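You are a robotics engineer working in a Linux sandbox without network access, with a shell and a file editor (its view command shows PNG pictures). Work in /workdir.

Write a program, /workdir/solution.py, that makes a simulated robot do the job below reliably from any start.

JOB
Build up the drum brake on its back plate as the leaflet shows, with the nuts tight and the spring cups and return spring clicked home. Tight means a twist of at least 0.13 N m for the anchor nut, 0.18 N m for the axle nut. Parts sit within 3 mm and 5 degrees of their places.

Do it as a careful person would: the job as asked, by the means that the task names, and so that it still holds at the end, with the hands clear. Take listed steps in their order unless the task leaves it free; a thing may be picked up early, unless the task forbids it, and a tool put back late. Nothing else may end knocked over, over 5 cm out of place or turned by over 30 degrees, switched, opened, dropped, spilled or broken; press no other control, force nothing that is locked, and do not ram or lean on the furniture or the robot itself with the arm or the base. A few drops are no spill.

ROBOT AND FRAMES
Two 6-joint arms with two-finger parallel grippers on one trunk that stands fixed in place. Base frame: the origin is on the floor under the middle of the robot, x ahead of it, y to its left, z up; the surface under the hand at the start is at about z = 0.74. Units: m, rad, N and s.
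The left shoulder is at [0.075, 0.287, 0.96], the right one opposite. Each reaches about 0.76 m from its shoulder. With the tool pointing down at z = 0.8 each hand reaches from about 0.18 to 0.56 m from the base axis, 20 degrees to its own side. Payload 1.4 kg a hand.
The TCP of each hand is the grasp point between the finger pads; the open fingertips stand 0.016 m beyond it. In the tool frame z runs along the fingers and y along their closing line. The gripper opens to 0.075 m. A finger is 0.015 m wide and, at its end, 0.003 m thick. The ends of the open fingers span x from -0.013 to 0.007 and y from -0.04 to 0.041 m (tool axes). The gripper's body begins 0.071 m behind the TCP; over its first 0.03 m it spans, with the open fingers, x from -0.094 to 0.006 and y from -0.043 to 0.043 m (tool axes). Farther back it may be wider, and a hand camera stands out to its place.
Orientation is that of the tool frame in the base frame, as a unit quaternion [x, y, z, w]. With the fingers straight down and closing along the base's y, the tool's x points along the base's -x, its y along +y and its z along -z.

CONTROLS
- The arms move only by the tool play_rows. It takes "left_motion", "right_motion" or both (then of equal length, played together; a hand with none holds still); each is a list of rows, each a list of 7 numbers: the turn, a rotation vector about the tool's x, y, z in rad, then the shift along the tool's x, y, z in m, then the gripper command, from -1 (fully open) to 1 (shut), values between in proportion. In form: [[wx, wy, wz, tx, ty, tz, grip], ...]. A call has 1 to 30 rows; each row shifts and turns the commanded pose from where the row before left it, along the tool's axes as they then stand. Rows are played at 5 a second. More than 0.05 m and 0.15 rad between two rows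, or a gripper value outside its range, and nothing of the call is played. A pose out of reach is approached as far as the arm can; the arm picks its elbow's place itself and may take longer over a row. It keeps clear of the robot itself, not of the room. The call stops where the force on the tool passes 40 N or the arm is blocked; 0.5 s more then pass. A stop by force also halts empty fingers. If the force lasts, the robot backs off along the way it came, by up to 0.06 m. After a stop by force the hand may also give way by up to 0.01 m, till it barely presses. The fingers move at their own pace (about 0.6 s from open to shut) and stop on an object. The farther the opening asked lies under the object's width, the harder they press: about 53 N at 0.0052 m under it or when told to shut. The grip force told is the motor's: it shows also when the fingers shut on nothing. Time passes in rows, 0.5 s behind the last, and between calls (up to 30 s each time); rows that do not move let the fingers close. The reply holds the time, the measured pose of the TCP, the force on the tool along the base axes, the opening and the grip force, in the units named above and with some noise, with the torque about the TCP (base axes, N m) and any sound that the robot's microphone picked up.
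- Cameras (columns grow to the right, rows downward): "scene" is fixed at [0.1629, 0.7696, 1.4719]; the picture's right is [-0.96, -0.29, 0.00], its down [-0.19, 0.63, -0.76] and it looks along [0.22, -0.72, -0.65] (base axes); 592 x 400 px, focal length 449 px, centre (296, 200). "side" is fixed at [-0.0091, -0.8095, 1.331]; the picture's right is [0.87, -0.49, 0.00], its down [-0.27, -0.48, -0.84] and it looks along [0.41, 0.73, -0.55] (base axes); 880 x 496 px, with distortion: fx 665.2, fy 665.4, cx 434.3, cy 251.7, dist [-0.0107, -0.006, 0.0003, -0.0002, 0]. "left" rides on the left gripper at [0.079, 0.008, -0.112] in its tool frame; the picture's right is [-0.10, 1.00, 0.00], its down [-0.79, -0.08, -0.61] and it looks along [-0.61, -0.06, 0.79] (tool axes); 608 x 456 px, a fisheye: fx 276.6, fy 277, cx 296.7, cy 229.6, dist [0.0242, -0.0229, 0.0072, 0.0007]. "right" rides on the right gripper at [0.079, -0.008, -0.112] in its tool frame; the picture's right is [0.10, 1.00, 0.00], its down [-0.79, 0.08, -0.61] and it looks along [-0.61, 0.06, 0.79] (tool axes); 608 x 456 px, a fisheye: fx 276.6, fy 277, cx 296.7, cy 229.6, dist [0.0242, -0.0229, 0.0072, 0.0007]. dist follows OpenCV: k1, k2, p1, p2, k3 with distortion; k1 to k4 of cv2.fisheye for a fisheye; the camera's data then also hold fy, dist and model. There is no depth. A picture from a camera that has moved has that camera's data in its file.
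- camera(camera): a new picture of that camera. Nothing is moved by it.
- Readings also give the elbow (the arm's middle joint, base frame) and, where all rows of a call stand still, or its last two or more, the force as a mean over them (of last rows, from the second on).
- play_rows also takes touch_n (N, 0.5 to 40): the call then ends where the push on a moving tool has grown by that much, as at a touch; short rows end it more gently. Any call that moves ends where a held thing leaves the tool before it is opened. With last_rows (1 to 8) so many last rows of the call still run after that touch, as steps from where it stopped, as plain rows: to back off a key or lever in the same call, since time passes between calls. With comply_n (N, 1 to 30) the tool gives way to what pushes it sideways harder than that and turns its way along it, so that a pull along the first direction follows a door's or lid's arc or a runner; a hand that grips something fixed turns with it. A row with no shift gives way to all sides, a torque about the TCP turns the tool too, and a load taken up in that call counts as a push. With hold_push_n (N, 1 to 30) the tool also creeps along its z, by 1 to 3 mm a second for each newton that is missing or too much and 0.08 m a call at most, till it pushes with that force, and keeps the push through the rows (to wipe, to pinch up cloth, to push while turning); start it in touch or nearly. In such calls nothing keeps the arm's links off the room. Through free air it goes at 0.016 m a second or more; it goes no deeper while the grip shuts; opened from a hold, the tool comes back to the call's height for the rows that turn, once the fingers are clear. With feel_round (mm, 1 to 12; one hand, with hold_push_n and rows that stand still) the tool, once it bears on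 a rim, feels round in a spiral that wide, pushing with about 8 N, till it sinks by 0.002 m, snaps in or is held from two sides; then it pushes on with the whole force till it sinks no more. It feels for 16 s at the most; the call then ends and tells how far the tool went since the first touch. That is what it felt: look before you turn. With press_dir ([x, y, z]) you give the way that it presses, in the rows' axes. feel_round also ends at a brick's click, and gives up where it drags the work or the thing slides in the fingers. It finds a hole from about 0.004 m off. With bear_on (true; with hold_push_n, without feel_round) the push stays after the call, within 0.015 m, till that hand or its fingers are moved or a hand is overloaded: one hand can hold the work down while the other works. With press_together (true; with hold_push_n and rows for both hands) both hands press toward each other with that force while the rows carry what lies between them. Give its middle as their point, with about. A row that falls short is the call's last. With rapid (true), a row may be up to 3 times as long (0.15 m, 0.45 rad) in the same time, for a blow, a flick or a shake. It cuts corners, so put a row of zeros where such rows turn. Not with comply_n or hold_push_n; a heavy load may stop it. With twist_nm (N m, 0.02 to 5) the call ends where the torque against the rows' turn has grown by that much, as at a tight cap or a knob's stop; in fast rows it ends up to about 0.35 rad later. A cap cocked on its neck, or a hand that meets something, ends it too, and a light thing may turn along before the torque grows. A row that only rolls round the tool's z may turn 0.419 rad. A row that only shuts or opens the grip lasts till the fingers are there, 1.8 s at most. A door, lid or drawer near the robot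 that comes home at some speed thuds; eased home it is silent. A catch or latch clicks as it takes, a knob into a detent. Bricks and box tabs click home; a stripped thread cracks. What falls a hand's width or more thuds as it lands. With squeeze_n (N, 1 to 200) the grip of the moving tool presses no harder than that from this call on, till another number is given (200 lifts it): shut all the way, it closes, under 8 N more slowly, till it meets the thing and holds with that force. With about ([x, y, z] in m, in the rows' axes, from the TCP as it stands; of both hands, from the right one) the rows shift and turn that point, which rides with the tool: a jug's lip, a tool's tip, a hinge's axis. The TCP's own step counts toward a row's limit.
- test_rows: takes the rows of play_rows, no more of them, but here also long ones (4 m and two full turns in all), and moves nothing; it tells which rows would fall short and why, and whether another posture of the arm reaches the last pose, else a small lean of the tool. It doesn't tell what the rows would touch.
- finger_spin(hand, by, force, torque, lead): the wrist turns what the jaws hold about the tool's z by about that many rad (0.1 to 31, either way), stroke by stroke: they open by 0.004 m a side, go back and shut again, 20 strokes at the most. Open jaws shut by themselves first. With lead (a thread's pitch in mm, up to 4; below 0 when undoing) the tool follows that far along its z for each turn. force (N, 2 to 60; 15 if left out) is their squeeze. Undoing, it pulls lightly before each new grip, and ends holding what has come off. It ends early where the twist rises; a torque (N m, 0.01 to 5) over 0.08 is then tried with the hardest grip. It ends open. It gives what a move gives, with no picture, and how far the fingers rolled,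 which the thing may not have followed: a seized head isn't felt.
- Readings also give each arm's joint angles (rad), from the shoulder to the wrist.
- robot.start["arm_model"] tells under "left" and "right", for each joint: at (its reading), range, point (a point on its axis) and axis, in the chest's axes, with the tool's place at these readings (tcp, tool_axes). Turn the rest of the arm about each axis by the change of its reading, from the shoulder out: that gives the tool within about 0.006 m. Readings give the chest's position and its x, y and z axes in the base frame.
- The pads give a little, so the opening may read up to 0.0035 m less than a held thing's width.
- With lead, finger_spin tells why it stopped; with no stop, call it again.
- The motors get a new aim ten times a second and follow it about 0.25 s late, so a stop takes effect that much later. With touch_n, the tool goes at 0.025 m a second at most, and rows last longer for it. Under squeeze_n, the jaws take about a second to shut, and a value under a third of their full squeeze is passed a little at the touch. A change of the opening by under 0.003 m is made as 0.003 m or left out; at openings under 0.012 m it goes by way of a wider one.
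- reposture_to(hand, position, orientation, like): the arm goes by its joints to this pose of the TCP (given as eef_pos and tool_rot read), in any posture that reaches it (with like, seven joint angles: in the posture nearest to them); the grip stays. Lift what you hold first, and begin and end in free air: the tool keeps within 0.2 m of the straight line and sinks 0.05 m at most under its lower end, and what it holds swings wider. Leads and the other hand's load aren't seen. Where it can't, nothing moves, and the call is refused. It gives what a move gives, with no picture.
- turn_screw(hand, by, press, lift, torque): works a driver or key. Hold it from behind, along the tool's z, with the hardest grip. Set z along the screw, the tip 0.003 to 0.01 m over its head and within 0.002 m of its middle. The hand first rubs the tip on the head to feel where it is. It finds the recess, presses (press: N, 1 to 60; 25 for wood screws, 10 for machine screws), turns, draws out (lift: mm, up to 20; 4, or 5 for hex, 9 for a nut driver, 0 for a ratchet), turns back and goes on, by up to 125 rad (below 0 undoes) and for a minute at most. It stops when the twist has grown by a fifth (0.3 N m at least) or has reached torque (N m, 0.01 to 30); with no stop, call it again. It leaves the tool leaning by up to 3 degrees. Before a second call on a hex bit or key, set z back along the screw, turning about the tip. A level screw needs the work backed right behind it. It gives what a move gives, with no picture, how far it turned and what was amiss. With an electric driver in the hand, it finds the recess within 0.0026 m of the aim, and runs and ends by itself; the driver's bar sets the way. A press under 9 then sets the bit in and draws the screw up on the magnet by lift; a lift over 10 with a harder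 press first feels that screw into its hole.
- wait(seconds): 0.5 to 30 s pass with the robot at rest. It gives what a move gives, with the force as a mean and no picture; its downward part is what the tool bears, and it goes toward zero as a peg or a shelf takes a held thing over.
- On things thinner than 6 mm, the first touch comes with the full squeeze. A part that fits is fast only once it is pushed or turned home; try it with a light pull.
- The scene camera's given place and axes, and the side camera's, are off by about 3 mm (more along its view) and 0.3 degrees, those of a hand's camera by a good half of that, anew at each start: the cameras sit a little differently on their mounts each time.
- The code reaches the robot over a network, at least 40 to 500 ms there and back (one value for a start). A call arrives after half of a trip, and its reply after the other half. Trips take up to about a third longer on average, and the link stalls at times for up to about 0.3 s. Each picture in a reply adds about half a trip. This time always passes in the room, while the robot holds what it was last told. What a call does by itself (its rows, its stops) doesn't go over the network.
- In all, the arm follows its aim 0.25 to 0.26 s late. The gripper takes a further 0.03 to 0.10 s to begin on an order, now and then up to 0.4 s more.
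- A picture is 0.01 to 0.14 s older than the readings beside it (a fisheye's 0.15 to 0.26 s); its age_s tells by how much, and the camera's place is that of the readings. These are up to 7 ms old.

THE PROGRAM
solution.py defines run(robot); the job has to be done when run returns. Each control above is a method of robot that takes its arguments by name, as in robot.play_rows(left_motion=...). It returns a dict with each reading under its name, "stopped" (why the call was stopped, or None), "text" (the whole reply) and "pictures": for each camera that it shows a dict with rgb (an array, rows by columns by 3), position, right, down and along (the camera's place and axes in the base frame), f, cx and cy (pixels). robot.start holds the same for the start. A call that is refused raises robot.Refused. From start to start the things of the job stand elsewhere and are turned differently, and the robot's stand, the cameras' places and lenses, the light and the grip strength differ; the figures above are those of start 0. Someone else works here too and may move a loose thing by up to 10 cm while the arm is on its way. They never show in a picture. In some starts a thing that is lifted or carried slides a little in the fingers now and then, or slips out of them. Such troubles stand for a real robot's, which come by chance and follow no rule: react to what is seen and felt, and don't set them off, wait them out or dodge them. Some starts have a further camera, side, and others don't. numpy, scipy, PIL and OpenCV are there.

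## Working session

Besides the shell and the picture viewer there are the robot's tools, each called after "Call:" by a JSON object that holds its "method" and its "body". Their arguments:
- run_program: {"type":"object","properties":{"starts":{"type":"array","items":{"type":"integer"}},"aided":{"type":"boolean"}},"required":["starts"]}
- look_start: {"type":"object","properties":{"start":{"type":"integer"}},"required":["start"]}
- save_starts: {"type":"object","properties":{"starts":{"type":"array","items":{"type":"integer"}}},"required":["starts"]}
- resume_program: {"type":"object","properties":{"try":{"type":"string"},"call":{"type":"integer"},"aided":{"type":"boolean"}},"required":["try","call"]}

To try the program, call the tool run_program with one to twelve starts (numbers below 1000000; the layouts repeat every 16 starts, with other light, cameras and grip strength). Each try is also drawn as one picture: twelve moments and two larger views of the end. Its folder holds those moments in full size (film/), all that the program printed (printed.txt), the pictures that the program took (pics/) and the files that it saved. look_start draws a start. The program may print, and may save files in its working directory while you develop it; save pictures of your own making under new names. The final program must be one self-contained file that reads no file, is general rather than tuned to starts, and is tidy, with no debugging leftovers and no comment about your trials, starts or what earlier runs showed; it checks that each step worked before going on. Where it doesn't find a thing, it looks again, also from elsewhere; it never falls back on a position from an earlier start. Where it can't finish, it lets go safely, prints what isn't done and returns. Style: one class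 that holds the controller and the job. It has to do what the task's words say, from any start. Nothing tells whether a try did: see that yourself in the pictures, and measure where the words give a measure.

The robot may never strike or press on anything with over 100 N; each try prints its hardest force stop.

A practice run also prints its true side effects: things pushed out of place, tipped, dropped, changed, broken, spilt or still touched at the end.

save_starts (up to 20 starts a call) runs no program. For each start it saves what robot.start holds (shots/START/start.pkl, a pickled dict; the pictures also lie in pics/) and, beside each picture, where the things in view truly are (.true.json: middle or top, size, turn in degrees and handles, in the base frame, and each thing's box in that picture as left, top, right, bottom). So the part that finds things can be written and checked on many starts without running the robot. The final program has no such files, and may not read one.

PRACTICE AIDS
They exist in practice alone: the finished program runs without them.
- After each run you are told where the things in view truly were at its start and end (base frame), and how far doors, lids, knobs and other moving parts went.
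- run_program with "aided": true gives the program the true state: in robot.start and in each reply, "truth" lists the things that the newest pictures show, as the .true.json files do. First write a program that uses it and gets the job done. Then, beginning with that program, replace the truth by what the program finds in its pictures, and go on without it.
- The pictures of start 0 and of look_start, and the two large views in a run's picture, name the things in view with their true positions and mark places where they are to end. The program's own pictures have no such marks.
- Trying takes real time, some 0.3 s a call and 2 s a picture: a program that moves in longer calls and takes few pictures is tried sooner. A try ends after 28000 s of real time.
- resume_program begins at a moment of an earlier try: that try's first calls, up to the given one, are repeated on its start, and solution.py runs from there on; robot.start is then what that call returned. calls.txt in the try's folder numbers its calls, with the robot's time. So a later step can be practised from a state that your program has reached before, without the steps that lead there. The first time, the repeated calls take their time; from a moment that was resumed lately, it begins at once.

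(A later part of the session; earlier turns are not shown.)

```bash
cd /workdir; cat tmp/t57.py; cat tools/pipe.py
```

```text
import sys; sys.path.insert(0,'/workdir/tools')
from runs import *
from scipy.optimize import least_squares
from scipy.spatial.transform import Rotation as Rot
J=Job(Stub())
def grav(h,q):
    T,e,p,r=J.linkage(h,q); g=T[:,:3,3]+T[:,:3,:3]@[-.035,0,-.11]; out=J.spin(2,h.side*q[:,0])[:,:,0]; ax=h.shoulder+out*.02
    d=lambda a,b:((a-b)*out).sum(1)
    t4=.8*d(g,p)+.3*d(r,p); t3=t4+1.4*d(p,e)+.25*d(p,e); t2=t3+2.3*d(e,ax)+.3*d(e,ax)
    dq=np.zeros(6); dq[4]=1e-4; t5=-.8*((J.forward(h,q+dq)-T)[:,2]@[-.035,0,-.11,1])/1e-4; dq=np.zeros(6); dq[5]=1e-4; t6=-.8*((J.forward(h,q+dq)-T)[:,2]@[-.035,0,-.11,1])/1e-4
    return 9.81*np.c_[0*t2,t2,t3,t4,t5,t6]
def fit(D,h,variant,use=lambda tag,kind:True):
    B,SG,P,mount=D; B=[b for b in B if b[0]==h.name]; S=[s for s in SG if s['hand']==h.name]; n=len(S)
    q=np.array([s['joints'] for s in S]+[b[1] for b in B]); lag=np.array([s['lag'] for s in S]+[b[2] for b in B]); C=J.frame(P)@np.array([s['camera'] for s in S]); W=np.array([s['whiten'] for s in S])
    c=np.array([b[3] for b in B]); m=np.array([b[4] for b in B]); G=grav(h,q); w=np.array([use(s['tag'],'plate') for s in S]+[use(b[5],b[6]) for b in B],float)
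    def res(x,raw=False):
        off=x[:6]*np.array([1.5,2,2,5,3,4])*DEG; qt=q+off+(-.17+x[6:12]*.1)*DEG*lag
        if 'lin' in variant: qt=qt+(np.array([0,.8,-.5,0,0,0])+x[12:18]*[.2,.5,.5,.4,.4,.2])*DEG*(q-M.JOINT_MIDDLE)
        if 'lin3' in variant: qt=qt+x[12:18]*1.5*DEG*(q-M.JOINT_MIDDLE)
        if 'grav' in variant: qt=qt+G*x[18:24]*np.array([.2,.2,.3,.5,.5,.5])*DEG
        if 'sign' in variant: qt=qt+np.tanh(G/.1)*x[36:42]*.2*DEG
        if 'sin' in variant: qt=qt+(np.sin(q)*x[42:48]+np.cos(q)*x[48:54])*.5*DEG
        T=J.forward(h,qt); T[:,:3,3]+=x[24:27]*.004+[-.002,0,0]-(J.forward(h,M.JOINT_HOME+off)-J.forward(h,M.JOINT_HOME))[:3,3]
        if 'tool' in variant: T[:,:3,3]+=T[:,:3,:3]@(x[42:45]*.02)
        if 'yaw' in variant: T[:,:3,3]+=J.spin(2,h.side*qt[:,0])@(x[45:48]*.02)
        if 'wrist' in variant: T[:,:3,3]+=J.spin(2,h.side*qt[:,0])@J.spin(1,qt[:,1]+qt[:,2]+qt[:,3]-np.pi)@(x[48:51]*.02)
        if 'rot' in variant: T=T@J.frame(turn=x[51:54]*3*DEG)
        if 'wide' in variant: T[:,:3,3]+=x[36:39]*.03
        cam=T@mount[h.name]
        if 'cam' in variant: cam=cam@J.frame(x[27:30]*.0015,x[30:33]*.2*DEG)
        if 'tilt' in variant: H=J.forward(h,M.JOINT_HOME)[:3,3]; cam=J.frame(H,x[33:36]*2*DEG*[1,1,0])@J.frame(-H)@cam
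        g=np.linalg.inv(C)@cam[:n]; g=np.c_[g[:,:3,3],Rot.from_matrix(g[:,:3,:3]).as_rotvec()]; a=np.einsum('nij,nj->ni',W,g)
        l=np.einsum('nji,nj->ni',cam[n:,:3,:3],c-cam[n:,:3,3]); u=m/np.linalg.norm(m,axis=1,keepdims=True); e=(l-u*(l*u).sum(1,keepdims=True))/MM
        if raw: return a,e
        return np.r_[(a*w[:n,None]).ravel(),(e*w[n:,None]).ravel()/.7,x]
    r=least_squares(res,np.zeros(54),loss='soft_l1',f_scale=2,max_nfev=14); a,e=res(r.x,True)
    global LAST; LAST=(q,a,e,n)
    return np.median((a**2).sum(1)),np.sqrt(np.mean(np.minimum((e**2).sum(1),25))),2*r.cost,r.x
if __name__=='__main__':
  VS=[v.split('+') for v in sys.argv[1].split()]
  for s in sys.argv[2:]:
    D=pickle.load(open('tmp/bear_%s.pkl'%s,'rb'))
    for h in J.hands: print(s,h.name[0],' | '.join('%s %.0f %.1f %.0f'%('+'.join(v),*fit(D,h,v)[:3]) for v in VS),flush=True)
# offline: calibrate + boards from a run's survey pictures; cached in tmp/pipe/RUN.pkl
import sys; sys.path.insert(0,'/workdir/tools')
from runs import *
import re,time
NAME={'anchor bush':'anchor bush','left trailer brakeshoe':'left shoe','right trailer brakeshoe':'right shoe','cam roller':'roller','blue steady spring':'steady spring','flanged cam bush':'cam bush','brake camshaft':'camshaft','anchor link':'link','alloy hub':'hub','black axle washer':'washer','spring cup':'cup','anchor nut':'anchor nut'}
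def truths(vs):
    T={}
    for v in vs:
        t=v.truth
        for x in (t['things'] if isinstance(t,dict) else t or []): T[x['name'],tuple(np.round(x['centre'],2))]=x
    return list(T.values())
def make(run):
    J,V,_=loadrun('runs/'+run,repose=False,only=lambda k:k['tag']=='survey')
    g=re.search(r'plate \S+ \[(.*?)\]',open('runs/%s/log.txt'%run).read()).group(1); J.plate_guess=np.r_[[float(x) for x in g.split()][:2],.79]; J.plate.pose=J.frame(J.plate_guess); J.boards=[]
    for h in J.hands: J.set_model(h,np.zeros(21))
    J.calibrate(V[:18]); c0=J.chi
    for v in V[18:]:
        J.repose(v); s=J.sight_plate(v,10); v.fields=None; J.sightings+=[s] if s else []
    J.calibrate_arms(J.sightings,True); c1=J.chi
    for v in V: J.repose(v)
    J.find_boards(V,J.edge_maps(V)); T=truths(V); l=max([t['centre'] for t in T if t['name']=='blue steady spring'],key=lambda c:c[1])
    print(run,'chi %.1f %.1f %.1f n %d'%(c0,c1,J.chi,len(J.sightings)),'plate err',((J.plate.pose[:3,3]-[l[0]-.025,l[1]-.2,.79])/MM).round(1),'yaw %.2f'%(J.twist(J.plate.pose)[5]/DEG),[round(b.score,2) for b in J.boards],(J.twist(J.inverse(J.plate.pose)@J.boards[0].pose)*1000)[[0,1,5]].round(1),flush=True)
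    os.makedirs('tmp/pipe',exist_ok=True)
    pickle.dump(dict(plate=J.plate.pose,models=[h.model for h in J.hands],boards=[(b.kind,b.pose) for b in J.boards],poses={v.n:v.pose for v in V},sightings=[{**vars(x),'hand':x.hand.name} for x in J.sightings]),open('tmp/pipe/%s.pkl'%run,'wb'))
def get(run,only=lambda k:k['tag']=='survey'):
    J,V,_=loadrun('runs/'+run,repose=False,only=only); c=pickle.load(open('tmp/pipe/%s.pkl'%run,'rb')); J.plate.pose=c['plate']; J.boards=[J.body(*b) for b in c['boards']]
    for h,m in zip(J.hands,c['models']): J.set_model(h,m)
    H={h.name:h for h in J.hands}; J.sightings=[R(**{**x,'hand':H[x['hand']]}) for x in c['sightings']]
    for v in V:
        J.repose(v); v.pose=c['poses'].get(v.n,v.pose)
    return J,V,truths(V)
RUNS=['017_start%d'%s for s in (32,33,34,35,36,37,39,40,41,44,45,46)]+['016_start%d'%s for s in (22,26,27,31)]
if __name__=='__main__':
    for r in sys.argv[1:]: make(r)
```

```bash
cd /workdir; cat src/50_move.py; cat src/70_plan.py
```

```text
    # ------------------------------------------------------------------ moving clear of things

    def table_height(self):
        return self.plate.pose[2, 3] - PLATE_HEIGHT

    def obstacles(self, *but):
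        fixed = [Record(shape=self.shapes[kind], pose=self.plate.pose) for kind in ("stand", "leaflet")]
        return [body for body in (self.plate, *fixed, *self.boards, *self.mounted, *self.loose)
                if not any(body is other for other in but)]

    def arm_balls(self, hand, joints, opening, load=None):
        """Balls that fill a hand, its forearm and what it holds: centres per posture, radii, and which are fingers."""
        fingers = self.finger_balls(opening)
        balls = np.vstack([fingers, hand.balls] + ([] if load is None else [load]))
        pose, elbow, pitch_point, roll_point = self.linkage(hand, joints)
        centres = balls[:, :3] @ np.swapaxes(pose[..., :3, :3], -1, -2) + pose[..., None, :3, 3]
        outward = pitch_point - hand.shoulder
        across = np.cross(UP, outward) / np.linalg.norm(outward[..., :2], axis=-1, keepdims=True)
        motor = roll_point + np.cross(across, roll_point - pitch_point)
        links = np.stack([motor, pitch_point] + [elbow + (pitch_point - elbow) * share for share in (0, 0.25, 0.5, 0.75)], -2)
        radii = np.r_[balls[:, 3], 0.045, np.full(5, 0.055)]
        return np.concatenate([centres, links], -2), radii, np.arange(len(radii)) < len(fingers)

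    def gaps(self, hand, joints, opening, bodies, load=None, limit=0.03, alone=False):
        """Per posture and ball, the room left to the table, the bodies, the trunk and the other arm."""
        centres, radii, fingers = self.arm_balls(hand, joints, opening, load)
        room = np.empty(centres.shape[:-1])
        for group, largest in ((radii <= 0.02, 0.02), (radii > 0.02, 0.055)):
            room[..., group] = self.distance(bodies, centres[..., group, :], limit + largest)
        room = np.minimum(room, centres[..., 2] - self.table_height())
        room = np.minimum(room, np.hypot(np.maximum(centres[..., 0] - 0.07, 0), np.maximum(np.abs(centres[..., 1]) - 0.12, 0)))
        other = self.other(hand)
        theirs, their_radii, _ = self.arm_balls(other, self.true_joints(other), other.opening)
        large = their_radii > 0.006
        if not alone and np.linalg.norm(centres[..., -6:, None, :] - theirs[-6:], axis=-1).min() < 0.45:
            for centre, radius in zip(theirs[large], their_radii[large]):
                room = np.minimum(room, np.linalg.norm(centres - centre, axis=-1) - radius - 0.02)
        return np.minimum(room - radii, limit), fingers

    def other(self, hand):
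        return self.hands[hand is self.hands[0]]

    def load_balls(self, hand):
        """Small balls along the outlines of what the hand holds, in the tool frame."""
        if hand.held is None:
            return None
        balls = hand.held.shape.balls
        balls = balls[::max(1, len(balls) // 90)]
        return np.c_[self.carry(hand.grip, balls[:, :3]), balls[:, 3]]

    def raised(self, hand, pose, rise):
        """Joint angles along a way up from a pose that draws back toward the shoulder where reach runs out."""
        back = (hand.shoulder - pose[:3, 3]) * [1, 1, 0]
        steps = np.arange(0, 0.2, 0.004)[:, None] * back / np.linalg.norm(back)
        way = []
        for height in np.linspace(0, rise, int(rise / 0.02) + 2):
            joints = self.solve(hand, self.frames(pose[:3, 3] + UP * height + steps, pose[:3, :3]))
            way.append(joints[np.argmax(np.minimum(self.slack(joints), 0.1)) if height else 0])
        return np.array(way)

    def route(self, hand, pose):
        """Rows of true joint angles to a pose: up, across and down, as low as leaves room."""
        start, bodies, load = self.tool_pose(hand), self.obstacles(), self.load_balls(hand)
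        best = None
        for level in (0, *np.arange(0.84, 1.05, 0.03)):
            up, down = (self.raised(hand, end, max(level - end[2, 3], 0)) for end in (start, pose))
            across = np.linspace(up[-1], down[-1], 25)
            room = self.gaps(hand, np.vstack([up, across, down[::-1]]), hand.opening, bodies, load)[0].min(1)
            ends = np.r_[room[:len(up)] - min(room[0] - 0.003, 0.012), room[-len(down):] - min(room[-1] - 0.003, 0.012)]
            travelled = np.linalg.norm(np.diff(self.forward(hand, across)[:, :3], axis=0) * [0.1, 0.1, 0.1, 1], axis=(1, 2)).sum()
            merit = min(room[len(up):-len(down)].min() - min(0.025, 0.004 + 0.3 * travelled), ends.min())
            if best is None or merit > best[0] + 0.001:
                best = merit, up, down
            if merit >= 0:
                break
        merit, up, down = best
        self.note("route", hand.name, merit / MM, level)  #dev
        legs = [(up, 0.45), (np.array([up[-1], down[-1]]), 1.0), (down[::-1], 0.45)]
        rows = [self.spaced(hand, corners, pace) for corners, pace in legs if np.abs(corners[0] - corners[-1]).max() > 1e-4]
        return np.vstack([*rows, down[:1]])

    def led(self, hand, rows):
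        """Commands for rows of true joint angles, each joint led by its dead band in the way that it moves."""
        aims = self.aim_for(hand, rows)
        speed = np.diff(np.vstack([hand.joints, aims]), axis=0)
        lead, leads = np.clip((hand.command - hand.joints) / PLAY, -1, 1), []
        for step in speed:
            lead = np.clip(lead + step / (0.3 * DEG), -0.9, 0.9)
            leads.append(lead * PLAY)
        return aims + leads

    def within_row_limits(self, hand, rows):
        """The rows, with more put between those that lie too far apart."""
        rows = np.vstack([hand.command, rows])
        while True:
            poses = self.forward(hand, rows)
            shifts = np.linalg.norm(np.diff(poses[:, :3, 3], axis=0), axis=1) / 0.048
            turns = np.linalg.norm(np.diff(poses[:, :3, :3], axis=0), axis=(1, 2)) / np.sqrt(2) / 0.143
            counts = np.maximum(shifts, turns).astype(int) + 1
            if counts.max() == 1:
                return rows[1:]
            rows = np.vstack([rows[:1]] + [np.linspace(a, b, count + 1)[1:] for a, b, count in zip(rows, rows[1:], counts)])

    def glide(self, *tracks):
        """Plays (hand, true joint angles per row) tracks through free air.

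        What the hands then lag by beyond their dead bands is load or drift, and is taken into their commands."""
        self.play(*[(hand, self.led(hand, np.vstack([rows] + [rows[-1:]] * 2))) for hand, rows in tracks])
        for hand, _ in tracks:
            hand.command = hand.joints + hand.lag * PLAY

    def travel(self, hand, pose, exact=True):
        """Goes to a pose by a free way; exactly, or within a few millimetres."""
        hand.local = np.zeros(6)
        rows = self.route(hand, pose)
        if exact:
            self.settle(hand, pose, lead=self.led(hand, rows))
        else:
            self.glide((hand, rows))

    def stance(self, hand, x, out, z, heading, tilt):
        """A tool pose given for either hand alike: out and heading count toward the hand's own side."""
        return self.frame((x, -hand.side * out, z), self.tool_turn(-hand.side * heading * DEG, tilt * DEG))

    def move_both(self, poses):
        """Moves both hands at once, high over the table."""
        tracks = []
        for hand, pose in zip(self.hands, poses):
            hand.local = np.zeros(6)
            rows = self.spaced(hand, np.array([self.true_joints(hand), self.solve(hand, pose)]))
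            tracks.append((hand, np.vstack([rows, rows[-1:]])))
        self.glide(*tracks)

    def park(self, hand):
        pose = self.stance(hand, *PARKED)
        if np.linalg.norm(self.tool_pose(hand)[:3, 3] - pose[:3, 3]) > 0.04:
            self.travel(hand, pose, exact=False)

    def survey(self):
        """Pictures of the whole table from both hands, which keep apart by going round in opposite senses."""
        views = []
        for number, stances in enumerate(zip(SURVEY, SURVEY[::-1])):
            for hand in self.hands:
                hand.opening = FULL_OPENING if number < 3 else 0.0
            self.move_both([self.stance(hand, *stance) for hand, stance in zip(self.hands, stances)])
            views += [self.look(hand) for hand in self.hands]
        return views

    def get_bearings(self):
        """Finds the plate and calibrates the cameras and arms; gives the views of the table."""
        self.move_both([self.stance(hand, *PARKED) for hand in self.hands])
        self.find_plate()
        views = self.survey()
        for hand in self.hands:
            self.calibrate_mount(hand, [view for view in views if view.hand is hand and view.width > FULL_OPENING - MM])
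        for view in views:
            self.mask_gripper(view)
        self.calibrate(views)
        self.move_both([self.stance(hand, *PARKED) for hand in self.hands])
        for hand in self.hands:
            views += self.circle_plate(hand)
            self.park(hand)
        self.calibrate_arms(self.sightings, True)
        for view in views:
            self.repose(view)
        return views

    def circle_plate(self, hand):
        """Close views of the plate from several sides."""
        centre, views = self.plate.pose[:3, 3], []
        bearing = np.arctan2(*(centre - hand.shoulder)[1::-1])
        for turn, tilt in ((-50, 20), (0, 40), (0, 5), (50, 20)):
            heading = bearing + turn * DEG
            backs = np.arange(0.0, 0.2, 0.01)[:, None] * [np.cos(bearing), np.sin(bearing), 0]
            poses = self.frames(centre + UP * 0.135 - backs, self.tool_turn(heading, tilt * DEG))
            reachable = np.flatnonzero(self.slack(self.solve(hand, poses)) > 0.12)
            if len(reachable):
                self.travel(hand, poses[reachable[0]])
                views.append(self.look(hand))
                sighting = self.sight_plate(views[-1], 10)
                views[-1].fields = None
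                self.sightings += [sighting] if sighting else []
        return views


    # ------------------------------------------------------------------ planning grips

    def strain(self, hand, poses, opening, bodies, load=None):
        """How near each tool pose comes to the joints' limits and to other things; infinite where it can't be taken."""
        joints = self.solve(hand, poses)
        slack = (self.slack(joints) - 0.04) / 0.25
        strain, reached = np.full(len(poses), np.inf), slack > 0
        if reached.any():
            room, fingers = self.gaps(hand, joints[reached], opening, bodies, load, 0.014, alone=True)
            shares = np.array([slack[reached], room[:, fingers].min(1) / 0.005, (room[:, ~fingers].min(1) - 0.0015) / 0.01])
            lean = self.tilt(poses[reached])
            total = (np.maximum(1 - shares, 0) ** 2).sum(0) + 0.5 * (lean - 10 * DEG) ** 2 + 0.04 * joints[reached, 5] ** 2
            total += 2 * poses[reached, 2, 1] ** 2
            strain[reached] = np.where(shares.min(0) > 0, total, np.inf)
        return strain

    def pinch_poses(self, part, point, direction, along):
        """The tool poses that pinch a part at a point, closing nearly level, at every tilt."""
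        point, direction = self.carry(part.pose, np.multiply(point, MM)), part.pose[:3, :3] @ direction
        point[2] = max(point[2], self.floor_under(point[None], [self.plate, *self.boards])[0] + 7 * MM)
        if along:
            closings = [direction] if abs(direction[2]) < 0.3 else []
        elif abs(direction[2]) > 0.99:
            closings = self.spin(2, np.arange(0, np.pi, 15 * DEG))[:, :, 0]
        else:
            level = np.cross(direction, UP) / np.linalg.norm(direction[:2])
            leans = np.arange(-36, 37, 12) * DEG if part.kind == "return spring" else [0]
            closings = [level * np.cos(lean) + np.cross(direction, level) * np.sin(lean) for lean in leans]
        turns = [np.zeros((0, 3, 3))]
        for closing in (*closings, *np.negative(closings)):
            down = (closing * closing[2] - UP) / np.linalg.norm(closing[:2])
            turns.append(np.c_[np.cross(closing, down), closing, down] @ self.spin(1, -TILTS))
        turns = np.concatenate(turns)
        return self.frames(point - turns @ PAD, turns)

    def picks(self, part):
        """The ways in which either hand can take a part, the easiest first."""
        picks, others = [], self.obstacles(part)
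        for point, direction, width, along in PINCHES[part.kind]:
            poses = self.pinch_poses(part, point, direction, along)
            fingers = self.finger_balls((width + 3) * MM)
            centres = fingers[:, :3] @ np.swapaxes(poses[:, :3, :3], 1, 2) + poses[:, None, :3, 3]
            poses = poses[(self.distance([part], centres, 0.015) - fingers[:, 3]).min(1) > 0] if len(poses) else poses
            for hand in self.hands if len(poses) else ():
                clear = self.slack(self.solve(hand, self.frame(UP * 0.03) @ poses)) > 0.02
                spares = np.array([18, 12, 7]) * MM
                strains = np.array([self.strain(hand, poses[clear], width * MM + spare, others) for spare in spares])
                strains += np.array([[0], [0.25], [0.8]])
                for pose, column in zip(poses[clear], strains.T):
                    if np.isfinite(column.min()):
                        picks.append(Record(hand=hand, pose=pose, grip=self.inverse(pose) @ part.pose, width=width * MM,
                                            opening=width * MM + spares[column.argmin()], strain=column.min()))
        return sorted(picks, key=lambda pick: pick.strain)

    def likenesses(self, kind):
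        """The moves of a part onto itself."""
        traits = KINDS[kind]
        order = 24 if traits.order in (0, 6) else traits.order
        moves = self.frames(np.zeros(3), self.spin(2, np.arange(order) * 2 * np.pi / order))
        flip = self.frame(2 * self.shapes[kind].centre[2] * UP, (np.pi, 0, 0))
        return np.concatenate([moves, moves @ flip]) if traits.reversible else moves

    def best_mount(self, hand, grip, width, place, bodies):
        """The easiest way to bring a held part to its place: strain, the part's pose, and the height at which to let go."""
        seats = place.pose @ self.likenesses(place.kind)
        poses = seats @ self.inverse(grip)
        if "nut" in place.kind:
            return self.best_nut_mount(hand, seats[np.argmin(poses[:, 2, 2])], grip, width, place)
        usable = self.slack(self.solve(hand, self.frame(UP * (place.levels[0] + 0.012)) @ poses)) > 0.02
        best = np.inf, None, 0.0
        for drop in np.arange(0, place.drop + 1e-6, 2 * MM) if usable.any() else ():
            if drop * 60 < best[0]:
                strains = self.strain(hand, self.frame(UP * drop) @ poses[usable], width + 4 * MM, bodies) + drop * 60
                best = min(best, (strains.min(), seats[usable][strains.argmin()], drop), key=lambda entry: entry[0])
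        return best

    def best_nut_mount(self, hand, seat, grip, width, place):
        """Likewise for a nut, which has to be held by its flats and start at the near end of a swing."""
        pose = seat @ self.inverse(grip)
        by_flats = abs(pose[2, 1]) < 0.2 and abs(width - PINCHES[place.kind][0][2] * MM) < 1.8 * MM
        for swing in self.swings(hand, place, [self.tilt(pose)])[:1] if by_flats else ():
            turn = self.spin(2, swing.end + swing.span - self.heading(pose))
            return swing.cost, self.frame(seat[:3, 3], turn @ seat[:3, :3]), place.drop
        return np.inf, None, 0.0

    def direct_pick(self, part, picks, place):
        """The pick from which a part goes straight to its place with the least strain, if there is one."""
        best, least, tried, bodies = None, np.inf, {}, self.obstacles(part)
        for pick in picks:
            if pick.strain < least:
                alike = pick.grip[:3, 2] if KINDS[part.kind].order in (0, 6) else pick.grip[:3, :3].ravel()
                key = (pick.hand.name, pick.width, *np.round(alike, 2), *np.round(pick.grip[:3, 3], 3))
                if key not in tried:
                    tried[key] = self.best_mount(pick.hand, pick.grip, pick.width, place, bodies)[0]
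                if pick.strain + tried[key] < least:
                    best, least = pick, pick.strain + tried[key]
        self.least = least  #dev
        return best

    def free_spots(self, part):
        """Level places on the boards and between them that have room for a small part."""
        x, y = np.meshgrid(np.arange(-0.14, 0.141, 0.02), np.arange(-0.38, 0.381, 0.02))
        spots = self.carry(self.plate.pose, np.c_[x.ravel(), y.ravel(), np.zeros(x.size)])
        spots[:, 2] = self.floor_under(spots, [self.plate, *self.boards])
        disc = np.vstack([self.arc(radius)[::step] for radius, step in ((1, 9), (12, 4), (24, 3))]) * MM
        around = spots[:, None] + np.c_[disc, np.full(len(disc), 11 * MM)]
        level = np.ptp(self.floor_under(around, [self.plate, *self.boards]), axis=1) < 2 * MM
        roomy = self.distance(self.obstacles(part), around, 0.01).min(1) > 9 * MM
        return spots[level & roomy & (spots[:, 2] < self.plate.pose[2, 3] - 0.02)]

    def resting(self, kind, turn):
        """The tilt into which a part drops from a turn on level ground, and the angle that it drops through."""
        traits = KINDS[kind]
        tilt = np.arccos(np.clip(abs(turn[2, 2]) if traits.reversible else turn[2, 2], -1, 1)) / DEG
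        rest = min(traits.rests, key=lambda rest: abs(rest - tilt))
        askew = abs(np.arcsin(turn[2, 1])) / DEG if traits.order in (1, 2) else 0
        return rest, max(abs(rest - tilt) * (3 if kind == "camshaft" and rest == 0 else 1), askew)

    def set_downs(self, part, picks, place):
        """Ways to pick a part and put it down nearer upright, or handier for mounting; the most promising first."""
        spots, bodies, options = self.free_spots(part), self.obstacles(part), {}
        for pick in picks:
            for tilt in TILTS if abs(pick.pose[2, 1]) < 0.1 else ():
                rest, fall = self.resting(part.kind, self.tool_turn(0, tilt) @ pick.grip[:3, :3])
                cost = pick.strain + (fall / 12) ** 2 + max(abs(tilt - 5 * DEG) / DEG - 35, 0) / 8
                if fall < 24:
                    options.setdefault((rest, pick.hand.name), []).append((cost, pick, tilt))
        nearest = min(self.hands, key=lambda hand: np.linalg.norm(hand.shoulder - place.pose[:3, 3]))
        for (rest, _), entries in sorted(options.items(), key=lambda item: item[0][0] + min(entry[0] for entry in item[1])):
            for _, pick, tilt in sorted(entries, key=lambda entry: entry[0])[:3]:
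                offsets = spots[:, :2] - pick.hand.shoulder[:2]
                headings = np.arctan2(offsets[:, 1], offsets[:, 0])[:, None] + np.arange(-90, 91, 30) * DEG
                held = self.body(part.kind, self.frame(turn=self.tool_turn(0, tilt)) @ pick.grip)
                stood = self.frame((*-self.middle(held)[:2], -self.lowest(held)), self.tool_turn(0, tilt))
                poses = (self.frames(spots[:, None], self.spin(2, headings)) @ stood).reshape(-1, 4, 4)
                reach = np.linalg.norm(poses[:, :2, 3] - nearest.shoulder[:2], axis=1)
                strains = self.strain(pick.hand, self.frame(UP * 2 * MM) @ poses, pick.width + 10 * MM, bodies)
                strains += np.abs(reach - 0.36) * 6
                chosen = []
                for index in np.argsort(strains)[:min(np.isfinite(strains).sum(), 60)]:
                    laid = self.body(part.kind, poses[index] @ pick.grip)
                    outline = self.carry(laid.pose, laid.shape.balls[::4, :3]) * [1, 1, 0] + UP * (self.lowest(laid) + 11 * MM)
                    fresh = all(np.abs(poses[index] - other).max() > 0.07 for other in chosen)
                    if fresh and len(chosen) < 3 and self.distance(bodies, outline, 0.01).min() > 9 * MM:
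                        chosen.append(poses[index])
                        yield pick, laid.pose, self.settled(laid, rest)

    def settled(self, part, rest):
        """A part after it has dropped into a rest tilt."""
        axis = part.pose[:3, 2] * (np.sign(part.pose[2, 2] + 1e-9) if KINDS[part.kind].reversible else 1)
        hinge = np.cross(UP, axis) / (np.linalg.norm(axis[:2]) + 1e-9)
        turn = self.frame(turn=hinge * (rest * DEG - np.arccos(np.clip(axis[2], -1, 1))))[:3, :3] @ part.pose[:3, :3]
        return self.laid(part.kind, turn, self.middle(part), self.lowest(part))

    def hangings(self, part, picks):
        """Ways to lay the return spring across its two blocks, where it rolls upright by itself."""
        hung = self.body(part.kind, self.boards[0].pose @ self.frame(np.add(SPRING_BLOCKS, (0, 0, 1.05 - RING_RISE)) * MM))
        rolls = np.arange(-100, 101, 10) * DEG
        rises = (RING_RISE * (1 - np.cos(rolls) + np.abs(np.sin(rolls)))) * MM
        seats = hung.pose @ self.frames(np.c_[-RING_RISE * MM * np.sin(rolls), 0 * rolls, rises], self.spin(1, rolls))
        seats = np.concatenate([seats, seats @ self.frame(turn=(0, 0, np.pi))])
        options = []
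        for pick in picks[:60]:
            strains = self.strain(pick.hand, seats @ self.inverse(pick.grip), pick.width + 10 * MM, self.obstacles(part))
            strains += pick.strain + np.tile(rolls, 2) ** 2
            options.append((strains.min(), pick, seats[strains.argmin()]))
        for strain, pick, seat in sorted(options, key=lambda option: option[0])[:1]:
            if np.isfinite(strain):
                yield pick, seat, hung

    def plan(self, part, place, detours):
        """The first pick on a way to mount a part, and where to put it down in between (None: nowhere)."""
        picks = self.picks(part)
        pick = self.direct_pick(part, picks, place)
        if pick or not detours:
            return pick, None
        moves = self.set_downs(part, picks, place)
        if part.kind == "return spring":
            moves = chain(self.hangings(part, picks), (move for move in moves if move[2].pose[2, 2] < 0.9))
        loose = self.loose
        for pick, seat, result in islice(moves, 12 // detours):
            self.loose = [body for body in loose if body is not part]
            onward = self.plan(result, place, detours - 1)[0]
            self.loose = loose
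            if onward:
                return pick, seat
        return None, None
```

```bash
cd /workdir; cat src/60_find.py
```

```text
    # ------------------------------------------------------------------ finding the parts

    def body(self, kind, pose):
        return Record(kind=kind, shape=self.shapes[kind], pose=pose, score=0.0, seen=False, odds={})

    def middle(self, body):
        return self.carry(body.pose, body.shape.centre)

    def lowest(self, body):
        return (self.carry(body.pose, body.shape.balls[:, :3])[:, 2] - body.shape.balls[:, 3]).min()

    def laid(self, kind, turn, spot, floor):
        """A part with that turn and its middle over a spot, standing on a level floor."""
        body = self.body(kind, self.frame(turn=turn))
        body.pose[:3, 3] = np.r_[spot[:2] - self.middle(body)[:2], floor - self.lowest(body)]
        return body

    def rest_turns(self, kind, step, tilts=None):
        """The turns in which a part may lie, a step of yaw (degrees) apart."""
        traits, turns = KINDS[kind], []
        for tilt in [tilt for tilt in tilts or traits.rests if tilt <= 90 or not traits.reversible]:
            span = (180 if traits.reversible and tilt == 90 else 360) if tilt % 180 else 360 / (traits.order or 360)
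            turns += [self.spin(2, yaw * DEG) @ self.spin(1, tilt * DEG) for yaw in np.arange(0, span - 0.1, step)]
        return turns

    def clearest(self, views, body, count):
        """The views that show most of a body, and largest."""
        points, others = self.carry(body.pose, body.shape.balls[::len(body.shape.balls) // 16, :3]), self.obstacles(body)
        ranked = []
        for view in views:
            sight = view.pose[:3, 3] - self.middle(body)
            if np.linalg.norm(sight) < 0.55:
                seen = self.sample(view.free, self.project(view, points), cv2.INTER_NEAREST) > 0
                seen[seen] = ~self.hidden(others, points[seen] + UP * 2 * MM, view.pose[:3, 3]) if seen.any() else []
                if seen.mean() > 0.4:
                    ranked.append((seen.mean() ** 2 * sight[2] / np.linalg.norm(sight) ** 3, view))
        return [view for _, view in sorted(ranked, key=lambda entry: -entry[0])[:count]]

    def refine(self, body, views, shift, rise, tilt, yaw, reaches, others=()):
        """Fits a body's pose to views, within the given spreads."""
        found = self.fit([body], views, self.frame(self.middle(body)), np.array([shift, shift, rise, tilt, tilt, yaw]), reaches, others)
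        body.pose, body.score, body.amount = found.move @ body.pose, found.score, found.amount
        return body

    def edge_maps(self, views):
        """The edges of the views laid on level planes, 10 mm apart, as maps of edge direction."""
        x0, x1, y0, y1 = WORK_AREA
        size = round((x1 - x0) / MAP_CELL), round((y1 - y0) / MAP_CELL)
        maps, cover = np.zeros((7, *size, 2), np.float32), np.full(size, 0.2, np.float32)
        coarse = np.stack(np.meshgrid(np.linspace(x0, x1, 70), np.linspace(y0, y1, 130), [self.table_height()], indexing="ij"), -1)[:, :, 0]
        for view in views:
            eye, field = view.pose[:3, 3], self.edge_fields(view).direction
            view.fields = None
            rows, columns = np.nonzero(np.hypot(field[..., 0], field[..., 1]) > 0.3)
            strength = field[rows, columns, 0] + 1j * field[rows, columns, 1]
            pixels, normal = np.c_[columns, rows].astype(float), np.angle(strength) / 2
            rays, next_rays = (self.sight_lines(view, at) for at in (pixels, pixels + np.c_[np.sin(normal), -np.cos(normal)]))
            steep = rays[:, 2] < -0.5
            slopes, next_slopes = (ray[steep, :2] / -ray[steep, 2:] for ray in (rays, next_rays))
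            step = (next_slopes - slopes) @ [1, 1j]
            votes = np.abs(strength[steep]) * step ** 2 / np.abs(step) * rays[steep, 2] ** 4
            for level, layer in enumerate(maps):
                drop = eye[2] - self.table_height() - level * 10 * MM
                cells = np.round((eye[:2] + slopes * drop - [x0, y0]) / MAP_CELL).astype(int)
                inside = np.all((cells >= 0) & (cells < size), axis=1)
                np.add.at(layer, tuple(cells[inside].T), np.c_[votes.real, votes.imag][inside] * drop / MAP_CELL)
            cosine = (eye - coarse)[..., 2] / np.linalg.norm(eye - coarse, axis=-1)
            seen = self.sample(view.free, self.project(view, coarse), cv2.INTER_NEAREST) * (cosine > 0.5) * cosine ** 4
            cover += cv2.resize(seen, size[::-1])
        return [np.clip(cv2.GaussianBlur(layer, (0, 0), 1.3) / cover[..., None], -0.5, 0.5) for layer in maps]

    def sweep(self, maps, bodies, count, allowed=None):
        """Slides each of the bodies over the edge maps; gives those that match best, moved to their places."""
        x0, _, y0, _ = WORK_AREA
        best, which = np.full(maps[0].shape[:2], -1.0, np.float32), np.zeros(maps[0].shape[:2], int)
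        for number, body in enumerate(bodies):
            middle = self.middle(body)
            points, directions, _ = self.contour(body, middle + UP * 50)
            shown = ~self.hidden([body], points, middle + UP * 50) & (np.abs(directions[:, 2]) < 0.5)
            votes = (directions[:, :2] @ [1, 1j]) ** 2 / shown.sum()
            cells = np.round((points - middle)[:, :2] / MAP_CELL).astype(int)
            levels = np.clip(np.round((points[:, 2] - self.table_height()) / (10 * MM)), 0, 6).astype(int)
            half, total = np.abs(cells).max(0), 0
            for level in np.flatnonzero(np.bincount(levels[shown]) > 0.15 * shown.sum()):
                kernel, chosen = np.zeros((*(2 * half + 1), 2), np.float32), shown & (levels == level)
                np.add.at(kernel, tuple((cells[chosen] + half).T), np.c_[votes.real, votes.imag][chosen])
                total = total + cv2.matchTemplate(np.pad(maps[level], [half[[0, 0]], half[[1, 1]], (0, 0)]), kernel, cv2.TM_CCORR)
            which[total > best] = number
            best = np.maximum(best, total)
        peaks = np.argwhere(best >= cv2.dilate(best, np.ones((9, 9))))
        peaks = [peak for peak in peaks[np.argsort(-best[tuple(peaks.T)])] if allowed is None or allowed(peak * MAP_CELL + [x0, y0])]
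        found = []
        for peak in peaks[:count]:
            body = bodies[which[tuple(peak)]]
            found.append(self.body(body.kind, self.frame((*(peak * MAP_CELL + [x0, y0] - self.middle(body)[:2]), 0)) @ body.pose))
        return found

    def find_boards(self, views, maps):
        """Places the two boards, and has the arms' models agree with them."""
        self.boards = []
        for side, kind in zip(SIDES, ("left board", "right board")):
            trials = [self.laid(kind, (0, 0, yaw * DEG), np.zeros(2), self.table_height()) for yaw in np.arange(-12, 12.1, 1.5)]
            trials = self.sweep(maps, trials, 3, lambda spot: 0.2 < side * (spot[1] - self.plate.pose[1, 3]) < 0.4)
            for trial in trials:
                self.refine(trial, self.clearest(views, trial, 5), 5 * MM, 0.01 * MM, 0, 0.02, (4, 3, 2, 1.2))
            self.boards.append(max(trials, key=lambda trial: trial.score))
            self.note("board", self.boards[-1].score, self.twist(self.inverse(self.plate.pose) @ self.boards[-1].pose) * 1000)  #dev
            self.forget_fields(views)
        for _ in range(2):
            sightings = [self.sight_plate(view, 4, boards=self.boards) for view in views]
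            self.sightings = [sighting for sighting in sightings if sighting]
            self.forget_fields(views)
            self.calibrate_arms(self.sightings, False)
            for view in views:
                self.repose(view)
            for board in self.boards:
                self.refine(board, self.clearest(views, board, 7), 5 * MM, 0.01 * MM, 0, 0.02, (2, 1.2))
                self.forget_fields(views)
                self.note("board", board.score, self.twist(self.inverse(self.plate.pose) @ board.pose) * 1000)  #dev
        self.anchor(views)

    def anchor(self, views):
        """Corrects the views' poses by the plate and the boards in them."""
        for view in views:
            sighting = self.sight_plate(view, boards=self.boards)
            view.pose, view.fields = self.plate.pose @ sighting.camera if sighting else view.pose, None

    @staticmethod
    def forget_fields(views):
        for view in views:
            view.fields = None

    def find_large(self, kind, views, maps):
        """Fits of a large part at the likeliest places for it, best first."""
        floor = self.table_height() + BOARD_HEIGHT * (1.2 if kind == "link" else 0.7)
        trials = [self.laid(kind, turn, np.zeros(2), floor) for turn in self.rest_turns(kind, 5)]
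        fits = []
        for body in self.sweep(maps, trials, 5, lambda spot: np.linalg.norm(spot - self.plate.pose[:2, 3]) > 0.1):
            chosen = self.clearest(views, body, 4)
            if chosen:
                for reaches in ((7, 5, 3), (3, 2, 1.2, 0.8)):
                    self.refine(body, chosen, 8 * MM, 10 * MM, 0.08, 0.08, reaches, self.obstacles())
                fits.append(body)
                self.note("large", kind, self.middle(body), body.score)  #dev
            self.forget_fields(views)
        return sorted(fits, key=lambda body: -body.score)

    def find_return_spring(self, views):
        """Fits of the return spring, in each way that it may lie, to the red streaks in the views; best first."""
        streaks, fits = [], []
        for view in views:
            red, green, blue = np.moveaxis(cv2.GaussianBlur(view.rgb, (0, 0), 0.8) + 4.0, -1, 0)
            mask = ((red > 1.6 * np.maximum(green, blue)) & (red > 50) & (view.free > 0)).astype(np.uint8)
            count, labels, stats, _ = cv2.connectedComponentsWithStats(cv2.morphologyEx(mask, cv2.MORPH_OPEN, np.ones((4, 4))))
            for label in 1 + np.flatnonzero(stats[1:, cv2.CC_STAT_AREA] > 150):
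                rays, eye = self.sight_lines(view, np.argwhere(labels == label)[:, ::-1]), view.pose[:3, 3]
                points = eye + rays * (self.table_height() + 0.015 - eye[2]) / np.minimum(rays[:, 2:], -0.1)
                axes = np.linalg.eigh(np.cov(points[:, :2].T))[1].T[::-1]
                low, high = np.percentile(points[:, :2] @ axes.T, (1, 99), axis=0)
                if 0.05 < (high - low)[0] < 0.17 and (high - low)[1] < 0.03 and rays[:, 2].mean() < -0.6:
                    spot = np.r_[(low + high) / 2 @ axes, points[0, 2]]
                    whole = np.exp(-((high - low)[0] / 0.015 - 5.6) ** 2) + 0.3
                    streaks.append((-rays[:, 2].mean() * whole / np.linalg.norm(spot - eye), view, spot, np.arctan2(*axes[0, ::-1])))
        for _, view, spot, bearing in sorted(streaks, key=lambda streak: -streak[0])[:2]:
            for roll in np.arange(0, 360, 45) * DEG:
                body = self.body("return spring", self.frame(spot, self.spin(2, bearing + np.pi / 2) @ self.spin(1, roll)))
                self.snap(body, view, 0.012)
                self.refine(body, [view], 4 * MM, 8 * MM, 0.1, 0.1, (3, 2, 1.2), self.obstacles())
                chosen = [view] + self.clearest([other for other in views if other is not view], body, 3)
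                fits.append(self.triangulate(body, chosen, self.obstacles(), 0.15))
                self.note("large", "spring", self.middle(body), roll / DEG, np.arccos(body.pose[2, 2]) / DEG, body.score)  #dev
            self.forget_fields(views)
        return sorted(fits, key=lambda body: -body.score)

    def snap(self, body, view, span):
        """Shifts a body within a span, rather on its level than up, to where it matches a view best; gives how well."""
        edges, middle = self.visible_edges(view, [body]), self.middle(body)
        if edges.weights.sum() < 8:
            return 0.0
        match, shift = self.best_shifts(view, edges, span * view.lens.fx / np.linalg.norm(middle - view.pose[:3, 3]))[0]
        ways = np.diag([1, 1, 0.4])
        slopes = (self.project(view, middle + ways * MM) - self.project(view, middle)).T / MM
        body.pose[:3, 3] += ways @ np.linalg.pinv(slopes) @ shift
        return match / (edges.weights.sum() + 10)

    def colour_near(self, view, spot):
        rings = np.vstack([self.arc(radius) for radius in (2.5, 5, 7.5)]) * MM
        red, green, blue = self.sample(view.rgb, self.project(view, spot + np.c_[rings, np.zeros(len(rings))])).T + 4.0
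        shares = {"red": np.mean(red > 1.65 * np.maximum(green, blue)), "blue": np.mean(blue > 1.45 * red),
                  "brass": np.mean((blue < 0.42 * red) & (green > 0.6 * red)), "grey": 0.2}
        return max(shares, key=shares.get)

    def blobs(self, views, known):
        """Places where something small, and not yet known, stands out from its ground; the plainest first."""
        x0, x1, y0, y1 = WORK_AREA
        grid = np.stack(np.meshgrid(np.arange(x0, x1, MAP_CELL), np.arange(y0, y1, MAP_CELL), [0.0], indexing="ij"), -1)[:, :, 0]
        grid[..., 2] = self.floor_under(grid, [self.plate, *self.boards, *self.mounted]) + 7 * MM
        total, cover = np.zeros(grid.shape[:2]), np.zeros(grid.shape[:2])
        for view in views:
            eye = view.pose[:3, 3]
            cosine = (eye - grid)[..., 2] / np.linalg.norm(eye - grid, axis=-1)
            seen = cosine > 0.62
            pixels = self.project(view, grid[seen])
            size = int(0.024 * view.lens.fx / (eye[2] - self.table_height())) * 2 + 1
            red, green, blue = np.moveaxis(np.log(cv2.GaussianBlur(view.rgb, (0, 0), 0.8) + 10.0), -1, 0)
            tint, light = (np.clip(image, 0, 255).astype(np.uint8) for image in ((blue - red) * 80 + 160, green * 70 - 150))
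            odd = np.maximum(np.abs(tint - cv2.medianBlur(tint, size).astype(np.float32)) - 5,
                             0.6 * (light - cv2.medianBlur(light, size).astype(np.float32)) - 10)
            weight = np.zeros(seen.shape)
            weight[seen] = self.sample(view.free & (1 - self.silhouettes(view, known)), pixels, cv2.INTER_NEAREST)
            weight *= cosine ** 5 / (eye[2] - self.table_height()) ** 2
            total[seen] += weight[seen] * self.sample(np.clip(odd / 20, 0, 1), pixels)
            cover += weight
        odd = cv2.GaussianBlur(total / (cover + 0.5), (0, 0), 2.2)
        odd -= cv2.GaussianBlur(odd, (0, 0), 5) * 0.7
        self.odd = odd  #dev
        peaks = (odd >= cv2.dilate(odd, np.ones((7, 7)))) & (odd > BLOB_FLOOR)
        order = np.argsort(-odd[peaks])
        return list(zip(odd[peaks][order], grid[peaks][order]))

    def floor_under(self, points, bodies, stands=False):
        """The height of the table, or of the bodies' broad level faces or even their low stands, under each point."""
        floor = np.full(points.shape[:-1], self.table_height())
        for body in bodies:
            for prism in body.shape.prisms:
                if prism.radius > 0.06 and prism.high - prism.low < 0.013 or stands and prism.high < 0.01:
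                    over = self.outline_distance(prism, self.carry(self.inverse(body.pose), points * [1, 1, 0] + UP * body.pose[2, 3])) < 0
                    floor[over] = np.maximum(floor[over], body.pose[2, 3] + prism.high)
        return floor

    def silhouettes(self, view, bodies):
        """A mask of the bodies in a view, with a thin margin, but without the broad faces that things may lie on."""
        mask = np.zeros_like(view.free)
        for body in bodies:
            loose = any(body is other for other in self.loose)
            patches = [] if body.shape.prisms else [ball[:3] + ball[3] * np.vstack([np.eye(3), -np.eye(3)]) for ball in body.shape.balls]
            for prism in body.shape.prisms:
                if loose or prism.radius < 0.06:
                    low, high = (np.c_[prism.loops[0], np.full(len(prism.loops[0]), level)] for level in (prism.low, prism.high))
                    patches += [high, *np.stack([low, high, np.roll(high, 1, 0), np.roll(low, 1, 0)], 1)]
            if patches:
                pixels = self.project(view, self.carry(body.pose, np.vstack(patches))).round().astype(np.int32)
                for patch in np.split(pixels, np.cumsum([len(patch) for patch in patches])[:-1]):
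                    cv2.fillPoly(mask, [patch if body.shape.prisms else cv2.convexHull(patch)], 1)
        return cv2.dilate(mask, np.ones((5, 5)))

    def guesses(self, view, spot, kinds, tilts=None):
        """For the likeliest kinds and ways of lying, the best match near a spot in one view."""
        trials, best = [], {}
        for kind in kinds:
            span = max(0.008, 0.4 * (self.shapes[kind].high - self.shapes[kind].low).max())
            for turn in self.rest_turns(kind, 30 if tilts else 15 if KINDS[kind].order else 22.5, tilts):
                body = self.grounded(self.laid(kind, turn, spot, 0))
                body.pose[:3, 3] += self.along_sight(view, spot, self.middle(body)[2]) - self.middle(body)
                trials.append((self.snap(body, view, span), (kind, round(turn[2, 2], 1)), body))
        for _, manner, body in sorted(trials, key=lambda trial: -trial[0]):
            best.setdefault(manner, body)
        for body in best.values():
            body.pose[:3, 3] += self.along_sight(view, self.middle(body), self.middle(self.grounded(body))[2]) - self.middle(body)
        return list(best.values())[:6]

    @staticmethod
    def along_sight(view, point, height):
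        sight = point - view.pose[:3, 3]
        return point + sight * (height - point[2]) / sight[2]

    def triangulate(self, body, views, others, tilt=0.03):
        """Slides a body along the first view's line of sight to where the other views bear it out."""
        middle = self.middle(body)
        places = np.array([self.along_sight(views[0], middle, middle[2] + rise) for rise in np.arange(-0.016, 0.0161, 0.001)])
        support = np.zeros(len(places))
        for view in views[1:]:
            edges = self.visible_edges(view, [body], others)
            if len(edges.points):
                support += self.edge_support(view, edges, self.project(view, places) - self.project(view, middle), 1.0) @ edges.weights
        if support.max() > 0:
            body.pose = self.frame(places[np.argmax(support)] - middle) @ body.pose
        return self.refine(body, views, 3 * MM, 4 * MM, tilt, 0.1, (2, 1.2, 0.8), others)

    def find_small(self, views, spot, kinds):
        """Rival fits of small parts near a spot, best first."""
        chosen, known = self.clearest(views, self.laid("cup", np.eye(3), spot, spot[2] - 7 * MM), 4), self.obstacles()
        if not chosen:
            return []
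        colour = self.colour_near(chosen[0], spot)
        rivals = [self.refine(body, chosen[:1], 3 * MM, 3 * MM, 0.03, 0.2, (2, 1.2, 0.8), known)
                  for body in self.guesses(chosen[0], spot, [kind for kind in kinds if KINDS[kind].colour == colour])]
        rivals = [self.triangulate(body, chosen, known) for body in rivals if body.score > 0.12]
        return sorted(rivals, key=lambda body: -body.score)
```

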